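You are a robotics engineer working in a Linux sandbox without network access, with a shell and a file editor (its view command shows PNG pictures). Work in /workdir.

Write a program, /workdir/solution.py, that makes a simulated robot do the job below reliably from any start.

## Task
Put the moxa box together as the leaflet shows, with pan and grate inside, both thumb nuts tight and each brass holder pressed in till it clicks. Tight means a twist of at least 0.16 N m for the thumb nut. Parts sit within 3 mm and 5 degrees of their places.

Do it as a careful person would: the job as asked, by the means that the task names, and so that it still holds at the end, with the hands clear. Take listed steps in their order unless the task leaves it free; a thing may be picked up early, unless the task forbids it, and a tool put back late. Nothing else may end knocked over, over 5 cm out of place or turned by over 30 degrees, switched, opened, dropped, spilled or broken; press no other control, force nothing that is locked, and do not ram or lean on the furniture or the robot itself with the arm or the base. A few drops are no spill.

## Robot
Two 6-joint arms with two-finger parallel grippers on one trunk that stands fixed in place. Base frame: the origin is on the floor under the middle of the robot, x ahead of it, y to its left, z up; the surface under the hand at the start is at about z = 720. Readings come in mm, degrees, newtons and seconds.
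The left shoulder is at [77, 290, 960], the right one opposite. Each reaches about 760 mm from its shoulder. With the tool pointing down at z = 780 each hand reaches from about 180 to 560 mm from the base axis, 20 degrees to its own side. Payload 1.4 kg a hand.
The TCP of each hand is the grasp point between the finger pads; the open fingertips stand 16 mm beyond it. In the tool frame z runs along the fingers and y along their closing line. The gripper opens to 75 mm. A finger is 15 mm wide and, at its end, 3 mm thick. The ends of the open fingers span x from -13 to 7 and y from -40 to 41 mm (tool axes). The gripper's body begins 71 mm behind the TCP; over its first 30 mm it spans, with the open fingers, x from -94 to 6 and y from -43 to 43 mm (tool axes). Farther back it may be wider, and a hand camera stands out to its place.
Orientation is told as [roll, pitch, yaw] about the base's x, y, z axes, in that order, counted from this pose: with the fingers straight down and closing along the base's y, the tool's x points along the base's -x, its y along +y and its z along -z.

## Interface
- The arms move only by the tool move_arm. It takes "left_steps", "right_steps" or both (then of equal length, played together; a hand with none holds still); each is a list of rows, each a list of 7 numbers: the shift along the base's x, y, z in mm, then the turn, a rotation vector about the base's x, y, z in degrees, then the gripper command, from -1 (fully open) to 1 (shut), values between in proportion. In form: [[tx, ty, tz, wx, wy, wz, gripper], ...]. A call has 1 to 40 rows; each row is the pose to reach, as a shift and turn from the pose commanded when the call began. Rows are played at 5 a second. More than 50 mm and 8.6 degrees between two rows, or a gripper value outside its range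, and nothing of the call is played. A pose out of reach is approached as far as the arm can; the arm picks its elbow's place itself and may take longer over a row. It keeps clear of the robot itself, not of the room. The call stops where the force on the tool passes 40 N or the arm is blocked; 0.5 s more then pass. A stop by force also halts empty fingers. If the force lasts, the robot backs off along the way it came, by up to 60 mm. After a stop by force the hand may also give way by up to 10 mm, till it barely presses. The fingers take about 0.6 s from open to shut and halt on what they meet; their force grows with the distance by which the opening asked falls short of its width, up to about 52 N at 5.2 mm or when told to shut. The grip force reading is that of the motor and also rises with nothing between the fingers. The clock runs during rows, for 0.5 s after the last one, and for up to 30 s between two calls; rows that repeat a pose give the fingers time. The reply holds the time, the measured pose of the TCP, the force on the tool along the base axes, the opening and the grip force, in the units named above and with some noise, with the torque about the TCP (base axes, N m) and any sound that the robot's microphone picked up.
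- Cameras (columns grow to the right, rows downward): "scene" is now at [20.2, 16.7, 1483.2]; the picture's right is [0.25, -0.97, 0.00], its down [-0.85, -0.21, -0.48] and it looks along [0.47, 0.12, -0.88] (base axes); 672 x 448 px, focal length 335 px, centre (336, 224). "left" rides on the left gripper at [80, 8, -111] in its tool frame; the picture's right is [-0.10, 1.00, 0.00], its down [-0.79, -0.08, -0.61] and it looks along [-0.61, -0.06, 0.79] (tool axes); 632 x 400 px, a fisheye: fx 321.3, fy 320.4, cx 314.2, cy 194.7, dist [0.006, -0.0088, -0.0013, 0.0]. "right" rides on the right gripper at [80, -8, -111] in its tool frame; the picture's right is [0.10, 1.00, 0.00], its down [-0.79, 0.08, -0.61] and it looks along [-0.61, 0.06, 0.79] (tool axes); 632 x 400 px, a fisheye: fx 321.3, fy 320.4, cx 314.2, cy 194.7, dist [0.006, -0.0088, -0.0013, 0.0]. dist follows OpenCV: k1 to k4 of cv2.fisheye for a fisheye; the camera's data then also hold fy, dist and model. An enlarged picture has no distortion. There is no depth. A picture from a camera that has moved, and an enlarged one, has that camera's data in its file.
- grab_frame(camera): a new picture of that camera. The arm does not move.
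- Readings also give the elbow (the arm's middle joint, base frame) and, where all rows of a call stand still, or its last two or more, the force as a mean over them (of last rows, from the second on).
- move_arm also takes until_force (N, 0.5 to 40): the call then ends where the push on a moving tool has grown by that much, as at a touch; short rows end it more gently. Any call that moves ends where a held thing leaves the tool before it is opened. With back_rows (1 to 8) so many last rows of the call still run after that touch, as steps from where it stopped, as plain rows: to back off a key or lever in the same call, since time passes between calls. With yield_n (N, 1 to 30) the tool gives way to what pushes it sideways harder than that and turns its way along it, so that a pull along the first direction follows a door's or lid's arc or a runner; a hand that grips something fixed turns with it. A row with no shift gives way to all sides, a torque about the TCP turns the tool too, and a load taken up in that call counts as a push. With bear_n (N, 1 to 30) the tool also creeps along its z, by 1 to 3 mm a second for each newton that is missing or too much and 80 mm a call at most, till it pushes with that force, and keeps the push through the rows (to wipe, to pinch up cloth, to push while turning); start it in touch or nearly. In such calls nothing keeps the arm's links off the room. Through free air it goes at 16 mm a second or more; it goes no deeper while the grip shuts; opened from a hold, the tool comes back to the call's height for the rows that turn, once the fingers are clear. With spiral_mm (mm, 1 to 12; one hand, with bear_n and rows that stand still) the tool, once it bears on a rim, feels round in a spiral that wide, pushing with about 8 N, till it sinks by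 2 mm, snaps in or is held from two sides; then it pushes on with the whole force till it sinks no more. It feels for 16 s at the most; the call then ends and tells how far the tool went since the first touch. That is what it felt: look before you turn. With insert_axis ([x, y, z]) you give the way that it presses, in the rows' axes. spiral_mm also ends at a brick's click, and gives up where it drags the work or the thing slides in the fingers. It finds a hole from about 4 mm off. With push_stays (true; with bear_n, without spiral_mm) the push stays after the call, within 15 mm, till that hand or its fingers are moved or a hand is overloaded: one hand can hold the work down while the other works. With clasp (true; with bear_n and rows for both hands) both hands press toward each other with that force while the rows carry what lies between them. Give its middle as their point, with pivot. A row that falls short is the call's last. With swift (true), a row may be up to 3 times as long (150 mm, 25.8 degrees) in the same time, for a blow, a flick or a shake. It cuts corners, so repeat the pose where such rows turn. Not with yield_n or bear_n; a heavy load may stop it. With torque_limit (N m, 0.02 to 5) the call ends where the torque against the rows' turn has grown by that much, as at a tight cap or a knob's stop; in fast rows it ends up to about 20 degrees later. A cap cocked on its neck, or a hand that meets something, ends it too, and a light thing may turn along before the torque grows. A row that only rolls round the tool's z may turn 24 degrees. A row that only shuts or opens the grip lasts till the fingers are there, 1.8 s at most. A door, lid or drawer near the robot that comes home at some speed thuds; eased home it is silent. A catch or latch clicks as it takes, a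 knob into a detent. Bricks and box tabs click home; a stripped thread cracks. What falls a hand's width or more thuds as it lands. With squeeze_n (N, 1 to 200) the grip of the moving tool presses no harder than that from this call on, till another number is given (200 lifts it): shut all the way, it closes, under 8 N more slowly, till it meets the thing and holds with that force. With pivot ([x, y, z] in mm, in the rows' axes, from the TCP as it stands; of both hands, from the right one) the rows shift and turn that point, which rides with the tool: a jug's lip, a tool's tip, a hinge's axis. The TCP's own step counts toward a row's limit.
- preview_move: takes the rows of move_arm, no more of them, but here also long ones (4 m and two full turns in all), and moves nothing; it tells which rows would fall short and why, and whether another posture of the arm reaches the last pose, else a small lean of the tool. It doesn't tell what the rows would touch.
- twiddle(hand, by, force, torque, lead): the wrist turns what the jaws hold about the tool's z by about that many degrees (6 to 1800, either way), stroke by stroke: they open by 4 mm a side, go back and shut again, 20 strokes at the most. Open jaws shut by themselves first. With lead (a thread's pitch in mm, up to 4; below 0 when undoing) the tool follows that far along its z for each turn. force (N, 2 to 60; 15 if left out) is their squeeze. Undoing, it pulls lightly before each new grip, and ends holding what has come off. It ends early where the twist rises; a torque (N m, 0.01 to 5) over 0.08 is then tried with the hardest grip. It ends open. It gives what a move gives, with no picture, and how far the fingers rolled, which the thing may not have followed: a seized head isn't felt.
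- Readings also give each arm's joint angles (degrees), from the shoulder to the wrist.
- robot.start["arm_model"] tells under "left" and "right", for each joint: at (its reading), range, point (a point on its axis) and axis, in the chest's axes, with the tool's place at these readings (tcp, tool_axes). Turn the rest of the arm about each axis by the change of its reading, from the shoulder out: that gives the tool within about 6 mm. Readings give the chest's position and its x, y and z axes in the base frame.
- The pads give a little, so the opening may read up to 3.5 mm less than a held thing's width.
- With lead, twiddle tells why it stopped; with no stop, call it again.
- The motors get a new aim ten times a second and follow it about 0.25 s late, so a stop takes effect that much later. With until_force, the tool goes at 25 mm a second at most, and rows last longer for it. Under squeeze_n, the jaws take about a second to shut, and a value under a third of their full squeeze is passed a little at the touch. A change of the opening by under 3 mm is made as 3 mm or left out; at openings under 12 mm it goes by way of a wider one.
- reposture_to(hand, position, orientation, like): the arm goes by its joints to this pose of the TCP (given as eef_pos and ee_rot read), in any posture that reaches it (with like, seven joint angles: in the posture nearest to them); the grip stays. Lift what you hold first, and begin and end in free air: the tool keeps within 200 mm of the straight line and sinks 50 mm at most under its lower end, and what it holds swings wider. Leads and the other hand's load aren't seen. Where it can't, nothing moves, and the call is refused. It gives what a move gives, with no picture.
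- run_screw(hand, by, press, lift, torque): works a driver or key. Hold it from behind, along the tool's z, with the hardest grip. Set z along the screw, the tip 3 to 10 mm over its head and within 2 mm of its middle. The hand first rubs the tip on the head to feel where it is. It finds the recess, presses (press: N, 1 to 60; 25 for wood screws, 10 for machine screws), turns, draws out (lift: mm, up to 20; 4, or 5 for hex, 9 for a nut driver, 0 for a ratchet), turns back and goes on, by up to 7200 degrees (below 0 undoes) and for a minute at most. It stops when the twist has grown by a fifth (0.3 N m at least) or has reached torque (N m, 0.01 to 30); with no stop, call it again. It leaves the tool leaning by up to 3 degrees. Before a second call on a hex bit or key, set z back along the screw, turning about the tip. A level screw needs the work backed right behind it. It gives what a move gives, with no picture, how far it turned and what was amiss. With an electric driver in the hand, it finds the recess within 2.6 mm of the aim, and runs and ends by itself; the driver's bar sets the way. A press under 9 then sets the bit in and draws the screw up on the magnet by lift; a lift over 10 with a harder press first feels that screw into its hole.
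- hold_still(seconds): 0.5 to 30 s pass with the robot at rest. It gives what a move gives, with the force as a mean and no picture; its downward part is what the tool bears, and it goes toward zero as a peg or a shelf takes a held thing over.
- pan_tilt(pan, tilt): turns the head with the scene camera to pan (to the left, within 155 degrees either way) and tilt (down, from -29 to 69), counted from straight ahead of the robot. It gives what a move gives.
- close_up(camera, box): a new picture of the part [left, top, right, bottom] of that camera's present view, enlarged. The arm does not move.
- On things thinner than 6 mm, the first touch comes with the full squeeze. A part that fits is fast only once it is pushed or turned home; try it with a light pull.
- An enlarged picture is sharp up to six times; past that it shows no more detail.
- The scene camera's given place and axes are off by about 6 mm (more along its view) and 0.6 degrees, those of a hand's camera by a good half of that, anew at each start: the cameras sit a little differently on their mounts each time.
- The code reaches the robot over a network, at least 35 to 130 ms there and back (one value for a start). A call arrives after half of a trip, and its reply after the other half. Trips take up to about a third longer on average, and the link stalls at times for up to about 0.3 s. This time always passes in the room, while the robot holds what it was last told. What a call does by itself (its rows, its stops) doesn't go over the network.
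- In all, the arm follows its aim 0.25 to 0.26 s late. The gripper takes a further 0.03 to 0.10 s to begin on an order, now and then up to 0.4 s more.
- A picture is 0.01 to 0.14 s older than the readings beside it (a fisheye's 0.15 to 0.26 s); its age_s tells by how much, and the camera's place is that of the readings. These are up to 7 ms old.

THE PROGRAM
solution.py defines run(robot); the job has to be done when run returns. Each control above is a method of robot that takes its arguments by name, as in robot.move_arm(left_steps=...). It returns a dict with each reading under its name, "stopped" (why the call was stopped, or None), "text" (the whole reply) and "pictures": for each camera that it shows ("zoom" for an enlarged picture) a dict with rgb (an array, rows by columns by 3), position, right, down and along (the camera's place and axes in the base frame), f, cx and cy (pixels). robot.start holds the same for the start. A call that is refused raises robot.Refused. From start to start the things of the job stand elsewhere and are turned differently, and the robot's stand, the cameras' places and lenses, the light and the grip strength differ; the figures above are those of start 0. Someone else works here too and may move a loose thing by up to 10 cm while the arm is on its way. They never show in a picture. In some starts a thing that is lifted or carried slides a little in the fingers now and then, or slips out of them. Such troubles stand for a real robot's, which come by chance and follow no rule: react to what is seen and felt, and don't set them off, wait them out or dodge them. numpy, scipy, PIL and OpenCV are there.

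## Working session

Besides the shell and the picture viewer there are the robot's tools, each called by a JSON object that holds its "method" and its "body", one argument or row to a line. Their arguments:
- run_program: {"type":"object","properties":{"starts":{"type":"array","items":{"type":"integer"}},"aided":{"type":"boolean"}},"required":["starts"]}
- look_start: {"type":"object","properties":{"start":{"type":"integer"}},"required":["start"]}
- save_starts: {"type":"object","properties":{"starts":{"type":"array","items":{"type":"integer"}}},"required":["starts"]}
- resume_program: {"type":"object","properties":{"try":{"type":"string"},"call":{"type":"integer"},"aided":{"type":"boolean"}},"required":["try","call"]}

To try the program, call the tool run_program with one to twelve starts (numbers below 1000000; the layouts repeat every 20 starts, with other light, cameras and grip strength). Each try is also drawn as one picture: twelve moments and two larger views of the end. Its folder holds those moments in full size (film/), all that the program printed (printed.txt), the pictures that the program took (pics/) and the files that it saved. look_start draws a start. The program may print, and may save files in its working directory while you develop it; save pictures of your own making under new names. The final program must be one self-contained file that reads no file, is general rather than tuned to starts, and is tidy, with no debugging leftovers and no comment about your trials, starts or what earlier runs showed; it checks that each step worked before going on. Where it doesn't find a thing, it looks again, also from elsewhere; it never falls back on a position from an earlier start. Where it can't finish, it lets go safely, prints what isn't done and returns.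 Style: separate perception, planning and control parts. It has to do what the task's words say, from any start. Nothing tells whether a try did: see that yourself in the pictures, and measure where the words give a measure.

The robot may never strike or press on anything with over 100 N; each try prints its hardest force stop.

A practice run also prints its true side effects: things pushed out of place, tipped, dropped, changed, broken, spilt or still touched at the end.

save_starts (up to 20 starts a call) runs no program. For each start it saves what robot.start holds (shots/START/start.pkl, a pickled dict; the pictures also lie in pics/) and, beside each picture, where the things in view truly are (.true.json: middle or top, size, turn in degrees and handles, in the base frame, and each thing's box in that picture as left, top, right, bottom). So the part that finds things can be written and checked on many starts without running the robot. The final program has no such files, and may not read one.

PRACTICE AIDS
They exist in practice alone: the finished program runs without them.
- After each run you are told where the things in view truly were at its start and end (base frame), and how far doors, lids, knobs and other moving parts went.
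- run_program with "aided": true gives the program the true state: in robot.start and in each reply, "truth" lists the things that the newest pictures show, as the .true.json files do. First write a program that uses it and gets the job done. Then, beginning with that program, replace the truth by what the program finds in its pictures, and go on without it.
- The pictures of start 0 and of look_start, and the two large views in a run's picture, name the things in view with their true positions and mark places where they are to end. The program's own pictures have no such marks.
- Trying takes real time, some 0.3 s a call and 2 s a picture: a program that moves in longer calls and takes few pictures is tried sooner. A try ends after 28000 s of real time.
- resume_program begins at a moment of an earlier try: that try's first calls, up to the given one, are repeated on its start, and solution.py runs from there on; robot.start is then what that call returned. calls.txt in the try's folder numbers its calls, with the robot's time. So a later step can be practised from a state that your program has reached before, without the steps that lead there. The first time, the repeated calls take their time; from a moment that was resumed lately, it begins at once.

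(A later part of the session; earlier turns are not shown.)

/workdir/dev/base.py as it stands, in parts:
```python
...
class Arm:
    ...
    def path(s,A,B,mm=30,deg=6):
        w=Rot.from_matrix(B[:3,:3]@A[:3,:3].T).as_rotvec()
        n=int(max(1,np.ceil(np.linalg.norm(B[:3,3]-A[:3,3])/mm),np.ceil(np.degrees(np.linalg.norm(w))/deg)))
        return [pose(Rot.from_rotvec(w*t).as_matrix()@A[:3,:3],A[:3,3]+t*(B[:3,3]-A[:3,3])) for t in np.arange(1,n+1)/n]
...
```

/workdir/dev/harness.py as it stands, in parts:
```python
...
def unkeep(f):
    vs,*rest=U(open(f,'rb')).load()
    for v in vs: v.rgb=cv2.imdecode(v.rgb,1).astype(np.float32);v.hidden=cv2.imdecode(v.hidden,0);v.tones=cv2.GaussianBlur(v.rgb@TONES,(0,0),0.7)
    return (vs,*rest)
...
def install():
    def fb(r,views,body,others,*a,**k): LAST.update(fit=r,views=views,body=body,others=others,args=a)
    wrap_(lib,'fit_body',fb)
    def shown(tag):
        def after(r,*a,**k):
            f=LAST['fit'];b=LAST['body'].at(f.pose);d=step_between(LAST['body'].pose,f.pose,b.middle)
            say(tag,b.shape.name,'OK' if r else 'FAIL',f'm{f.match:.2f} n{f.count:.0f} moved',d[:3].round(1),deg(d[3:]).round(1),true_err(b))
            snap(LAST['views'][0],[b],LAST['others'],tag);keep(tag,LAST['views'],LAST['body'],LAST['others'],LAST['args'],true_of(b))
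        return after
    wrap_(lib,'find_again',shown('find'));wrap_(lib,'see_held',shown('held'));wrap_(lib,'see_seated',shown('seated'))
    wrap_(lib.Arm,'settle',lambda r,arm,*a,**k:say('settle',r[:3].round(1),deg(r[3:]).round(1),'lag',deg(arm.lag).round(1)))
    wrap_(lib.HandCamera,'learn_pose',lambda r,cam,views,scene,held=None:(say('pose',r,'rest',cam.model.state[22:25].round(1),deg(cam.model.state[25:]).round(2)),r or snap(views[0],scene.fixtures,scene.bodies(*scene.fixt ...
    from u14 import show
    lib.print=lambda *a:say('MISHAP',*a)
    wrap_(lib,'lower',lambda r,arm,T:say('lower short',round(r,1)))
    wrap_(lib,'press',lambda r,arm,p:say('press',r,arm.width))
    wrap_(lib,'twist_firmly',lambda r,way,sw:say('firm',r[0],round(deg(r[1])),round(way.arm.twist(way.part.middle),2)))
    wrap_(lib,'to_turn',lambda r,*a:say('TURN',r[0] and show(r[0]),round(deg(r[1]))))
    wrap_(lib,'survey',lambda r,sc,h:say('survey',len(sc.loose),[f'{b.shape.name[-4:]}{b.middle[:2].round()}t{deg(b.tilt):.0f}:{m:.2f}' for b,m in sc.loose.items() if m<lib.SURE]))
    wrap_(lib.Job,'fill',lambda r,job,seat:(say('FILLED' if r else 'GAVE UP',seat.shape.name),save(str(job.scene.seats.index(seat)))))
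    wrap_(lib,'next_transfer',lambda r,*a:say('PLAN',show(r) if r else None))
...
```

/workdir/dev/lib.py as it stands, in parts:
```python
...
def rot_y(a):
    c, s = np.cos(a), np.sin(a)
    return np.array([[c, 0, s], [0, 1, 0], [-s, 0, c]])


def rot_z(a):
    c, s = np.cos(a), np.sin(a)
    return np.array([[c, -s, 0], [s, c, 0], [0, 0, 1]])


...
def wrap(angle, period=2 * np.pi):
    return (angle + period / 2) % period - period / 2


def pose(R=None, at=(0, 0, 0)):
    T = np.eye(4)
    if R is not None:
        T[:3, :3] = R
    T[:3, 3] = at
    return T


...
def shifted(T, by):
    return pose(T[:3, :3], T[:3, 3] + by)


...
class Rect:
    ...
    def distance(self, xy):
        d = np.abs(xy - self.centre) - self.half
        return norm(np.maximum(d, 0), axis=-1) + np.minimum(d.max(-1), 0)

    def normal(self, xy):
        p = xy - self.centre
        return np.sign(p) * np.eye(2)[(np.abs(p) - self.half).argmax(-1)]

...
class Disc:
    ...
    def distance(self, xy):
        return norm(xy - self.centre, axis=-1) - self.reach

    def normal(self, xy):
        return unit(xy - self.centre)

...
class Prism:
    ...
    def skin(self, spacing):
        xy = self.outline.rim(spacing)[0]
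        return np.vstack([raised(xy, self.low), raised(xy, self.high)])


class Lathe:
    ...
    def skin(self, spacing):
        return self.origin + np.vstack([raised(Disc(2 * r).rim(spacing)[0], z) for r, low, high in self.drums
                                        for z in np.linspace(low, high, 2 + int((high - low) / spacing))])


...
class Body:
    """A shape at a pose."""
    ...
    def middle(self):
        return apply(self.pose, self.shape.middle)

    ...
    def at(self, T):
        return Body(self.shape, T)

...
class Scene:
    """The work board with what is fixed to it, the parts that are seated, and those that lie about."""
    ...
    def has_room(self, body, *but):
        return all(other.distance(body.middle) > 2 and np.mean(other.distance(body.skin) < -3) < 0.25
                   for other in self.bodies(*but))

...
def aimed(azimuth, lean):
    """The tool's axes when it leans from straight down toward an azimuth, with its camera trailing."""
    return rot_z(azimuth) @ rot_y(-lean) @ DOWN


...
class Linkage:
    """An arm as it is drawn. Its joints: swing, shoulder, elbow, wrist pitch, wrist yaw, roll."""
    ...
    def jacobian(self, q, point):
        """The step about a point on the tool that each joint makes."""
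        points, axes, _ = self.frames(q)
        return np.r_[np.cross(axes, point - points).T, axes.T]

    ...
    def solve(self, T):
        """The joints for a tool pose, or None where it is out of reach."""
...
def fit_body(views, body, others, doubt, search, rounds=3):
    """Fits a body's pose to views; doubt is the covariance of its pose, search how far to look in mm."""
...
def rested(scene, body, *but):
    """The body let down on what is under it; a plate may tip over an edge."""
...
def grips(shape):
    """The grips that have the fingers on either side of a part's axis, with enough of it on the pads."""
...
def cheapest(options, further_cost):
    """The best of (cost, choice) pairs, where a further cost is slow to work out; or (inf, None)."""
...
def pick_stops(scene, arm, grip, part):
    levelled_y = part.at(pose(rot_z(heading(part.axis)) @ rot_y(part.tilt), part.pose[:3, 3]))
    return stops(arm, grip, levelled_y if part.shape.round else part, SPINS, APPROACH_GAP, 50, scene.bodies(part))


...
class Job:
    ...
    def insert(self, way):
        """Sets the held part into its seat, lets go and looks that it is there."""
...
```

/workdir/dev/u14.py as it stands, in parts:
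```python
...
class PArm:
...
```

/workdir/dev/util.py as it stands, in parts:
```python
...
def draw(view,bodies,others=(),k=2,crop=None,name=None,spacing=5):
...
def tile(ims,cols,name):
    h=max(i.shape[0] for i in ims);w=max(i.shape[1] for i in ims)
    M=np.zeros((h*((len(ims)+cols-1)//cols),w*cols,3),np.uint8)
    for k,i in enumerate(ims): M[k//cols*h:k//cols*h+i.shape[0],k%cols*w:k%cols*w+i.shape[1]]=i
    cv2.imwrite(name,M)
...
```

```bash
cd /workdir && cat > dev/u16.py <<'E'
from u14 import *
arms=[PArm('left'),PArm('right')]
def pickable(sc,p):
    opts=[(g.cost+s.cost,s) for a in arms for g in grips(p.shape) for s in pick_stops(sc,a,g,p).values()]
    return cheapest(opts,lambda s:s.crowding)[0]
rng=np.random.default_rng(0)
for shape,tilt in ((NUT,90),(HOLDER,81),(STICK,90)):
  for where in ('edge','box','any'):
    res=[]
    while len(res)<16:
        y0=rng.choice([50,150,200]);sc=Scene(pose(at=(488,y0,720)));yaw=rng.uniform(0,6.28)
        if where!='any' and rng.random()<.7: yaw=np.pi/2*rng.choice([-1,1])+rng.normal()*.25
        R=rot_z(yaw)@rot_y(rad(tilt));y=y0+rng.uniform(-200,200)
        b=Body(shape,pose(R,-R@shape.middle))
        if where=='edge': at=(328-b.skin[:,0].max()-.5,y,760)
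        elif where=='box': at=(568-74.5-b.skin[:,0].max()-.5,y0+rng.uniform(-70,70),760)
        else: at=(rng.uniform(260,640),y0+rng.uniform(-400,300),760)
        b=rested(sc,b.at(shifted(b.pose,at)))
        if not sc.has_room(b) or b.middle[2]>755 or min(o.distance(b.skin).min() for o in sc.fixtures)<-1: continue
        sc.loose[b]=1;c=pickable(sc,b);res.append(c)
        if c==np.inf: print('   no',shape.name,where,y0,b.middle.round(),round(deg(wrap(yaw))))
    print(shape.name,where,np.round(res,1),flush=True)
E
time python3 dev/u16.py
```

```text
   no thumb nut edge 200 [315. 325. 732.] 92
   no thumb nut edge 200 [314.  11. 732.] -75
   no thumb nut edge 50 [314.   3. 732.] 103
   no thumb nut edge 200 [315. 289. 732.] 88
   no thumb nut edge 200 [315. 374. 732.] 88
   no thumb nut edge 150 [313.  85. 732.] -71
   no thumb nut edge 200 [313.  34. 732.] -62
   no thumb nut edge 150 [316. -27. 732.] 90
   no thumb nut edge 200 [314.  92. 732.] -80
   no thumb nut edge 200 [313. 232. 732.] -65
   no thumb nut edge 200 [313. 146. 732.] -71
thumb nut edge [inf 2.5 1.8 1.9 inf inf 1.7 inf inf inf inf inf inf inf inf 2.7]
   no thumb nut box 200 [480. 246. 746.] -85
   no thumb nut box 50 [480.  78. 746.] -94
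thumb nut box [2.8 1.7 1.7 2.3 2.6 1.5 2.7 1.8 1.6 1.6 3.  2.3 3.6 2.1 inf inf]
   no thumb nut any 50 [595.   7. 746.] 97
   no thumb nut any 200 [449. -86. 746.] -47
thumb nut any [0.9 1.5 inf 0.9 1.7 0.9 0.9 0.8 1.7 2.5 1.3 1.2 0.9 0.9 inf 1.2]
brass holder edge [2.2 1.5 1.3 1.4 1.2 1.4 1.3 1.5 1.4 1.4 1.5 1.3 1.3 1.3 1.4 1.6]
brass holder box [2.1 2.1 1.6 1.7 1.5 2.2 1.3 2.1 1.9 2.2 1.2 2.1 2.1 2.3 1.8 1.4]
brass holder any [1.7 1.1 1.1 1.3 1.  1.1 1.2 1.  1.1 1.9 1.2 1.  0.8 1.1 1.1 0.7]
   no moxa stick edge 200 [317. 270. 729.] 92
   no moxa stick edge 150 [313. 103. 729.] 83
   no moxa stick edge 200 [314. 118. 729.] -84
   no moxa stick edge 150 [312. 255. 729.] 82
   no moxa stick edge 50 [314. -38. 729.] -85
moxa stick edge [inf 1.2 inf 1.7 1.7 1.3 1.8 1.3 inf inf 1.3 1.3 1.8 1.9 inf 1.3]
   no moxa stick box 200 [481. 168. 743.] -86
   no moxa stick box 150 [483. 101. 743.] 92
   no moxa stick box 150 [479.  83. 743.] 96
   no moxa stick box 150 [479.  98. 743.] 83
   no moxa stick box 200 [478. 156. 743.] 82
   no moxa stick box 200 [476. 165. 743.] 80
moxa stick box [inf inf inf 1.4 1.8 inf 2.  1.4 1.7 inf 1.4 1.8 1.4 1.7 1.5 inf]
   no moxa stick any 150 [582. -69. 743.] -66
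moxa stick any [1.3 1.2 1.3 1.3 1.2 1.2 1.6 0.9 1.7 1.9 1.7 1.2 inf 1.7 1.3 1.3]
real	2m40.664s
user	2m40.671s
sys	0m0.068s
```

```bash
cd /workdir && for s in 0 1 4 16; do echo == $s; grep -E "PLAN|lower" runs/023_start$s/printed.txt | sed -E 's/^\[[0-9]+ t[0-9]+\] //; s/PLAN (.) +([a-z ]+) \[.*-> ([a-z]+).*/\n\1 \2 \3:/; s/lower short//' | tr -d '\n' | sed -E 's/([lr] [a-z ]+:)/\n\1/g' | grep -v "^$" | cut -c1-100; done; python3 - <<'E'
import sys; sys.path.insert(0,'/workdir/dev')
from u14 import *
L=Linkage('left')
for az,ln,p in ((0,25,(600,160,815)),(-15,35,(535,110,815)),(45,50,(600,-10,815))):
    LL=L if az<=0 else Linkage('right')
    q=LL.solve(pose(aimed(rad(az),rad(ln)),p));J=LL.jacobian(q,np.array(p)-[0,0,25]);C=(J/LL.STIFFNESS)@J.T;print(C[:3,:3],deg(C[3:,:3]),inv(C[:3,:3]),sep='\n')
E
```

```text
== 0
l pan seat: -0.7
l grate seat: 0.0
l lid seat: -0.2
l mb nut seat: 0.2PLAN NonePLAN NonePLAN NonePLAN NonePLAN NonePLAN NonePLAN NonePLAN NonePLAN NoneP
== 1
l pan seat: 0.8
l grate seat: -0.4
l lid seat: -0.2
l mb nut board: -0.8
l mb nut seat: 5.4 6.1 -0.0
l mb nut seat: 0.2
r holder seat: 0.7
r holder board: -0.3
l holder seat: 0.1
r holder seat: 16.1 15.8 0.8PLAN NonePLAN NonePLAN NonePLAN NonePLAN NonePLAN NonePLAN NonePLAN None
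== 4
l pan seat: -0.6
l grate seat:
l grate seat:
l grate seat: -0.5
l lid seat: 0.7
r mb nut seat: 0.0
l mb nut seat: 5.5 6.3 0.6
l holder seat: 0.4
r holder board: -0.7
l holder seat: 0.0
r holder seat: 0.1
l holder board: -0.2
l holder seat: 14.1 14.9 -0.8
r stick seat: 1.9
l stick seat: 0.9
r stick seat: 1.5
r stick seat: 0.5
== 16
l pan seat: -0.8
l grate seat: -1.1
l lid seat: 0.1
r mb nut seat: 3.7 5.8 -0.1
l mb nut seat: 1.0
l holder seat: -0.8
l holder seat: 14.2 15.5 0.1
l holder seat: 15.2 15.4 16.5 15.1 16.3 16.0 0.4
r holder seat: 16.5 16.5 14.2 16.1 16.4 16.6 -0.0
l stick seat: 2.5
l stick seat:
l stick seat: -1.5
l stick seat: 27.8 28.7 28.8 14.3
l stick seat: 30.0 29.6 33.8 11.7
l stick seat: 31.0 30.7 30.1 33.8 34.0 33.5 31.0 31.8 30.3 29.3 31.8 12.5
r stick seat:
r stick seat: 32.7 29.3 28.6 28.8 28.9 28.7 -0.7
r stick seat: 31.6 33.2 28.9 35.8 28.7 28.5 28.8 28.8 29.0 29.2 29.2 -5.2
r stick seat: 86.0 86.8 86.6 87.6 86.9 86.9 87.0 86.9 86.6 86.5 86.6 -6.4
r stick seat:
[[ 8.23 -0.33  3.76]
 [-0.33  7.89 -0.89]
 [ 3.76 -0.89  5.17]]
[[-0.23  1.19 -0.21]
 [-1.77  0.22 -0.92]
 [ 0.21  0.53  0.02]]
[[ 0.18 -0.01 -0.13]
 [-0.01  0.13  0.03]
 [-0.13  0.03  0.3 ]]
[[ 7.91 -0.52  4.68]
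 [-0.52  7.39 -1.83]
 [ 4.68 -1.83  5.33]]
[[-0.3   1.2  -0.42]
 [-1.67  0.28 -1.08]
 [ 0.29  0.64  0.02]]
[[ 0.28 -0.04 -0.26]
 [-0.04  0.16  0.09]
 [-0.26  0.09  0.45]]
[[ 7.38 -1.25  5.18]
 [-1.25  7.29  2.87]
 [ 5.18  2.87  8.41]]
[[ 0.13  0.95  0.73]
 [-1.6  -0.22 -1.36]
 [-0.47  0.87  0.1 ]]
[[ 0.36  0.17 -0.28]
 [ 0.17  0.24 -0.19]
 [-0.28 -0.19  0.36]]
```

```bash
cd /workdir && awk '($1>=412 && $1<=426) || ($1>=452 && $1<=466)' runs/023_start16/calls.log | cut -c1-130; echo; awk '($1>=168 && $1<=182)' runs/023_start1/calls.log | cut -c1-130
```

```text
412 t929.8 left 13 {} [594.6, 243.0, 847.5] [-4.7, -26.0, 3.2] F [-0.5, 0.4, -0.4] M [0.0, 0.0, -0.01] w 27.8 60.1 
413 t933.0 left 13 {} [593.1, 243.3, 843.7] [-5.0, -25.5, 3.6] F [-1.1, 0.6, 0.1] M [0.0, 0.01, 0.05] w 27.8 59.7 
414 t934.8 left 6 {} [594.6, 243.8, 839.0] [-4.9, -25.9, 3.6] F [-2.1, 0.0, 4.8] M [-0.04, 0.03, -0.01] w 27.8 60.4 
415 t936.6 left 6 {} [594.5, 243.4, 838.1] [-5.0, -26.3, 3.5] F [-3.0, 1.0, 8.3] M [0.03, -0.01, 0.05] w 27.8 59.8 
416 t938.4 left 6 {} [591.6, 243.4, 844.5] [-4.9, -25.4, 3.5] F [-0.9, 0.5, 0.2] M [0.03, -0.02, -0.04] w 27.8 60.0 
417 t941.6 left 13 {} [594.6, 242.8, 844.9] [-4.7, -25.9, 3.2] F [-1.5, -0.2, -0.3] M [0.04, 0.0, -0.01] w 27.8 60.3 
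418 t943.4 left 6 {} [596.9, 241.9, 840.5] [-4.8, -26.4, 3.2] F [2.2, -0.5, 5.1] M [0.06, 0.02, 0.0] w 27.8 60.4 
419 t945.1 left 6 {} [597.0, 242.9, 839.4] [-4.9, -26.5, 3.3] F [-1.1, -0.2, 9.1] M [0.07, 0.05, 0.06] w 27.8 59.7 
420 t946.9 left 6 {} [594.9, 243.2, 847.2] [-4.9, -25.7, 3.3] F [-0.7, -0.8, -0.4] M [-0.02, 0.0, 0.0] w 27.8 60.3 
421 t950.1 left 13 {} [593.1, 242.8, 847.0] [-4.9, -26.2, 3.3] F [-0.1, 0.8, -0.2] M [-0.03, 0.02, -0.02] w 27.8 59.8 
422 t953.3 left 13 {} [591.5, 242.2, 844.7] [-4.9, -25.6, 3.4] F [-1.1, -0.4, -0.4] M [-0.02, 0.04, 0.02] w 27.8 59.9 
423 t956.5 left 13 {} [591.1, 243.1, 845.1] [-4.8, -25.4, 3.1] F [-0.3, 0.5, 0.1] M [-0.02, 0.0, 0.03] w 27.8 59.8 
424 t958.3 left 6 {} [592.7, 244.4, 832.2] [-4.7, -25.5, 3.2] F [0.0, -0.4, 0.1] M [0.02, 0.0, -0.03] w 27.8 59.9 
425 t960.1 left 6 {} [593.9, 244.2, 824.3] [-4.9, -25.9, 3.3] F [2.0, 0.0, 3.8] M [0.01, 0.1, -0.01] w 27.8 60.1 
426 t960.9 left 1 {} [593.8, 244.5, 824.0] [-4.9, -25.9, 3.3] F [-0.8, -0.4, 3.0] M [0.0, 0.06, -0.01] w 27.8 59.8 
452 t1009.5 left 13 {} [528.5, 240.6, 844.7] [-4.5, -30.2, 3.0] F [1.1, 0.1, -0.4] M [-0.02, -0.04, 0.0] w 28.1 60.2 
453 t1012.7 left 13 {} [528.5, 240.6, 844.9] [-4.6, -30.4, 3.2] F [0.2, -0.4, -0.2] M [0.02, 0.0, -0.03] w 28.1 60.2 
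454 t1014.5 left 6 {} [528.6, 241.3, 838.9] [-4.8, -30.6, 3.3] F [-0.9, -0.5, 2.7] M [0.01, 0.02, -0.03] w 28.1 60.6 
455 t1016.3 left 6 {} [528.9, 241.8, 837.9] [-4.8, -30.8, 3.2] F [-6.0, -0.1, 12.0] M [0.01, 0.02, -0.01] w 28.1 59.6 
456 t1018.1 left 6 {} [525.2, 241.5, 843.3] [-4.9, -29.7, 3.5] F [-0.8, -0.1, -0.7] M [0.02, -0.02, 0.01] w 28.1 59.8 
457 t1021.3 left 13 {} [530.5, 240.5, 845.0] [-4.6, -30.5, 3.1] F [-0.3, 0.3, -0.1] M [0.02, 0.0, 0.04] w 28.1 60.1 
458 t1024.5 left 13 {} [530.2, 240.9, 844.8] [-4.7, -30.4, 3.2] F [0.3, -0.2, 0.1] M [0.02, 0.02, -0.01] w 28.1 59.8 
459 t1027.7 left 13 {} [530.4, 241.0, 844.9] [-4.7, -30.3, 3.4] F [0.6, 0.2, 0.1] M [0.0, 0.01, -0.01] w 28.1 59.8 
460 t1029.5 left 6 {} [529.3, 241.3, 839.2] [-4.6, -30.4, 3.4] F [-3.5, -0.2, 6.2] M [0.0, 0.02, -0.02] w 28.1 60.0 
461 t1031.3 left 6 {} [528.9, 241.2, 838.1] [-4.6, -30.6, 3.3] F [-5.2, -0.4, 10.8] M [0.04, -0.03, 0.03] w 28.1 60.0 
462 t1033.1 left 6 {} [525.6, 242.1, 842.8] [-4.5, -29.7, 3.3] F [-0.3, -0.3, -0.3] M [0.03, -0.05, 0.02] w 28.1 60.1 
463 t1036.3 left 13 {} [527.1, 241.3, 844.3] [-4.3, -30.4, 2.9] F [-0.4, -0.1, 0.1] M [0.02, -0.03, -0.01] w 28.1 60.1 
464 t1039.5 left 13 {} [526.1, 240.2, 844.3] [-4.6, -30.2, 3.2] F [-0.1, -0.3, 0.1] M [0.0, 0.0, -0.02] w 28.1 60.1 
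465 t1041.2 left 6 {} [528.4, 239.6, 839.9] [-4.8, -30.6, 3.2] F [-2.4, 0.6, 5.3] M [0.0, 0.08, -0.01] w 28.1 59.9 
466 t1043.0 left 6 {} [532.5, 239.5, 839.2] [-5.1, -31.7, 3.4] F [-2.3, 0.5, 10.2] M [-0.06, 0.19, -0.05] w 28.1 60.1 

168 t240.3 left 13 {} [562.6, 71.9, 841.6] [-0.8, -25.2, -30.6] F [0.2, 0.2, -0.5] M [-0.02, 0.0, -0.01] w 23.8 51.1 
169 t243.5 left 13 {} [563.0, 72.2, 844.5] [-0.8, -25.1, -30.7] F [-4.5, 0.9, 0.6] M [0.01, -0.01, -0.01] w 23.8 50.7 
170 t245.3 left 6 {} [562.8, 71.6, 839.5] [-0.7, -25.4, -30.7] F [-0.7, 0.4, 3.4] M [0.01, -0.01, -0.02] w 23.8 51.0 
171 t246.3 left 2 {} [562.9, 71.9, 838.9] [-0.8, -25.6, -30.4] F [-0.8, 0.2, 4.4] M [0.01, 0.0, 0.02] w 23.8 50.9 
172 t248.2 left 6 {} [561.7, 73.9, 845.3] [-1.4, -25.1, -30.2] F [-2.9, 1.4, 0.0] M [0.04, 0.03, 0.0] w 23.8 50.8 
173 t251.4 left 13 {} [563.8, 70.0, 842.3] [-0.8, -25.2, -30.8] F [-0.1, 0.5, -0.7] M [0.0, 0.02, -0.01] w 23.8 51.2 
174 t254.6 left 13 {} [563.9, 70.8, 844.1] [-1.0, -25.2, -30.3] F [-1.0, 0.7, -0.2] M [0.01, -0.01, -0.01] w 23.8 51.6 
175 t257.8 left 13 {} [563.4, 71.5, 841.4] [-0.6, -25.0, -30.6] F [1.9, 0.0, -0.2] M [0.0, 0.06, 0.0] w 23.8 51.0 
176 t259.6 left 6 {} [566.4, 70.8, 839.5] [-0.5, -26.0, -30.6] F [1.4, -1.1, 3.8] M [0.0, 0.04, 0.03] w 23.8 51.1 
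177 t261.5 left 6 {} [565.0, 71.9, 846.1] [-1.0, -25.7, -30.3] F [3.3, -1.7, -0.8] M [0.04, 0.05, 0.0] w 23.8 51.0 
178 t264.7 left 13 {} [560.7, 71.9, 843.2] [-0.7, -25.0, -30.6] F [0.4, 0.2, -0.3] M [0.0, 0.03, -0.01] w 23.8 50.3 
179 t267.9 left 13 {} [560.8, 73.0, 840.1] [-0.8, -25.1, -30.6] F [0.7, 0.2, -0.3] M [0.03, 0.01, 0.01] w 23.8 50.9 
180 t271.1 left 13 {} [562.4, 73.3, 847.7] [-1.1, -25.3, -30.4] F [-0.7, 1.0, 0.0] M [0.02, 0.02, 0.03] w 23.8 50.8 
181 t272.9 left 6 {} [562.2, 72.5, 838.0] [-1.0, -25.5, -30.4] F [0.2, 0.2, 0.7] M [-0.01, 0.01, 0.01] w 23.8 50.8 
182 t274.4 left 4 {} [562.1, 72.8, 833.4] [-0.9, -25.5, -30.4] F [-1.2, 1.6, 3.5] M [0.09, 0.01, 0.04] w 23.8 51.4 
```

```bash
cd /workdir && ls runs/023_start16/ov | sed -n '60,75p'; python3 - <<'E'
import sys; sys.path.insert(0,'/workdir/dev')
import glob,harness as H
from util import *
ims=[]
for pat in ('runs/023_start16/fits/0578*','runs/023_start16/fits/0585*','runs/023_start16/fits/0597*'):
    vs,body,others,args,tr=H.unkeep(sorted(glob.glob(pat))[-1])
    f=fit_body(vs,body,others,*args);b=body.at(f.pose);print(b.middle,tr)
    ims.append(draw(vs[0],[b],others,k=1,spacing=9))
tile(ims,3,'v/a.png')
E
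```

```text
0701_60_find.jpg
0709_61_held.jpg
0709_62_held.jpg
0728_63_held.jpg
0728_64_held.jpg
0753_65_pose.jpg
0754_66_find.jpg
0762_67_held.jpg
0762_68_held.jpg
0782_69_held.jpg
0782_70_held.jpg
0799_71_held.jpg
0799_72_held.jpg
0818_73_held.jpg
0818_74_held.jpg
0859_75_find.jpg
[470.46 -10.34 780.42] (array([470.7 , -10.66, 779.  ]), 0)
[593.67 156.21 875.86] (array([593.89, 156.94, 874.  ]), 1)
[591.61 155.93 836.42] (array([590.9 , 155.92, 835.  ]), 0)
```

View /workdir/v/a.png

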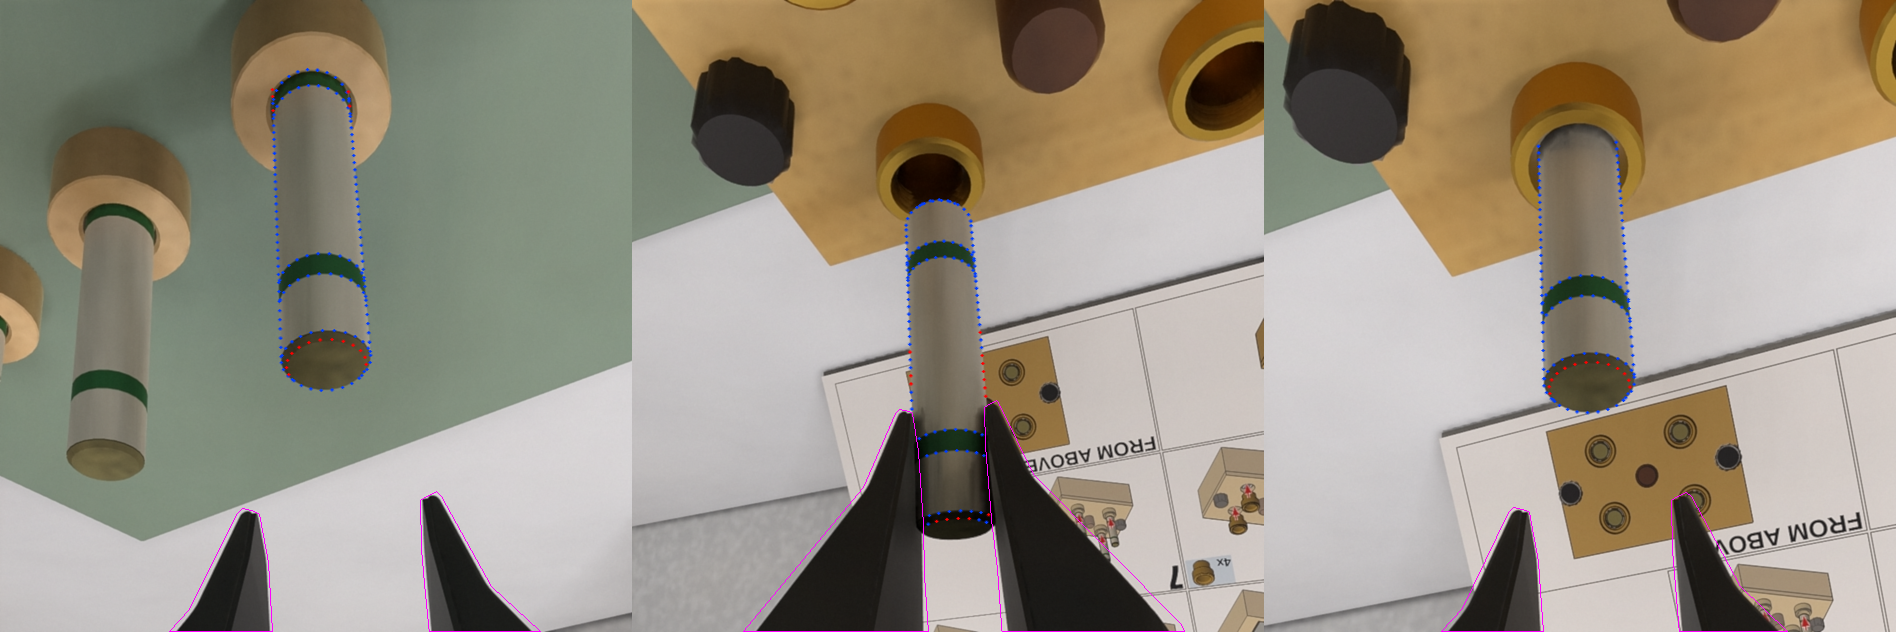

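```bash
cd /workdir && grep -n "find moxa" runs/023_start16/printed.txt | tail -8 | cut -c1-170; grep -A12 '"name": "moxa stick"' shots/16/pics/000_scene.true.json | tr -d ' \n' | cut -c1-400; ls runs/023_start16/ov | tail -22 | tr '\n' ' '
```

```text
234:[649 t1380] find moxa stick OK m0.79 n203 moved [0.  0.7 1.1] [-0.4 -0.2  0. ] err[-0.4  0.6  1.3] tilt 0.6/0 yaw -90.0/-90.0
254:[701 t1482] find moxa stick OK m0.81 n207 moved [-0.2  0.7  1.1] [-0.5 -0.3  0. ] err[-0.6  0.6  1.3] tilt 0.7/0 yaw -90.0/-90.0
274:[754 t1588] find moxa stick OK m0.79 n174 moved [ 0.1 -0.4  1.2] [-0.1  0.2  0. ] err[-0.3 -0.6  1.4] tilt 0.1/0 yaw -90.0/-90.0
316:[859 t1811] find moxa stick OK m0.89 n236 moved [-0. -0.  0.] [ 0. -0.  0.] err[ 0.  -0.6 -0.2] tilt 75.3/105 yaw -97.1/-109.0
325:[889 t1851] find moxa stick OK m0.97 n227 moved [0. 0. 0.] [-0.  0. -0.] err[0.4 0.2 0.4] tilt 90.0/90 yaw 87.6/67.0
354:[964 t2015] find moxa stick OK m0.97 n232 moved [-0. -0.  0.] [-0.  0.  0.] err[-0.   0.3  0.1] tilt 90.0/90 yaw -204.6/67.0
396:[1066 t2247] find moxa stick OK m0.76 n211 moved [-0. -0. -0.] [-0.  0.  0.] err[ 0.  -1.  -0.3] tilt 90.6/90 yaw -161.3/69.0
438:[1158 t2459] find moxa stick OK m0.81 n226 moved [-0. -0.  0.] [ 0.  0. -0.] err[1.2 0.6 0.4] tilt 89.9/90 yaw 7.0/78.0
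{"time_s":0.0,"things":[{"name":"ashpan","centre":[388.0,390.0,743.0],"size":[118.0,90.0,18.0],"yaw":-90.0,"tilt":0,"foot_top_z":[734.0,752.0],"box":[253,189,296,221]},{"name":"embergrate","centre":[393.0,550.0,743.0],"size":[134.0,106.0,18.0],"yaw":-90.0,"tilt":0,"foot_top_z":[734.0,752.0],"box":[226,175,259,207]},{"name":"moxaboxlid","centre":[543.0,450.0,752.0],"size":[180.0,128.0,36.0],"yaw":-
0970_84_held.jpg 0970_85_held.jpg 0988_86_held.jpg 0988_87_held.jpg 1007_88_held.jpg 1007_89_held.jpg 1027_90_held.jpg 1027_91_held.jpg 1066_92_find.jpg 1072_93_pose.jpg 1072_94_held.jpg 1072_95_held.jpg 1089_96_pose.jpg 1089_97_held.jpg 1089_98_held.jpg 1106_100_held.jpg 1106_101_held.jpg 1106_99_pose.jpg 1123_102_pose.jpg 1123_103_held.jpg 1123_104_held.jpg 1158_105_find.jpg 
```

```bash
cd /workdir && python3 - <<'E'
import sys; sys.path.insert(0,'/workdir/dev')
import glob,harness as H
from util import *
ims=[]
for pat in ('0859','0889','0964','1066','1158'):
    vs,body,others,args,tr=H.unkeep(sorted(glob.glob('runs/023_start16/fits/'+pat+'*'))[-1])
    ims.append(vs[0].rgb.astype(np.uint8)[:,:,::-1])
tile(ims,3,'v/a.png')
E
```

```text
(no output)
```

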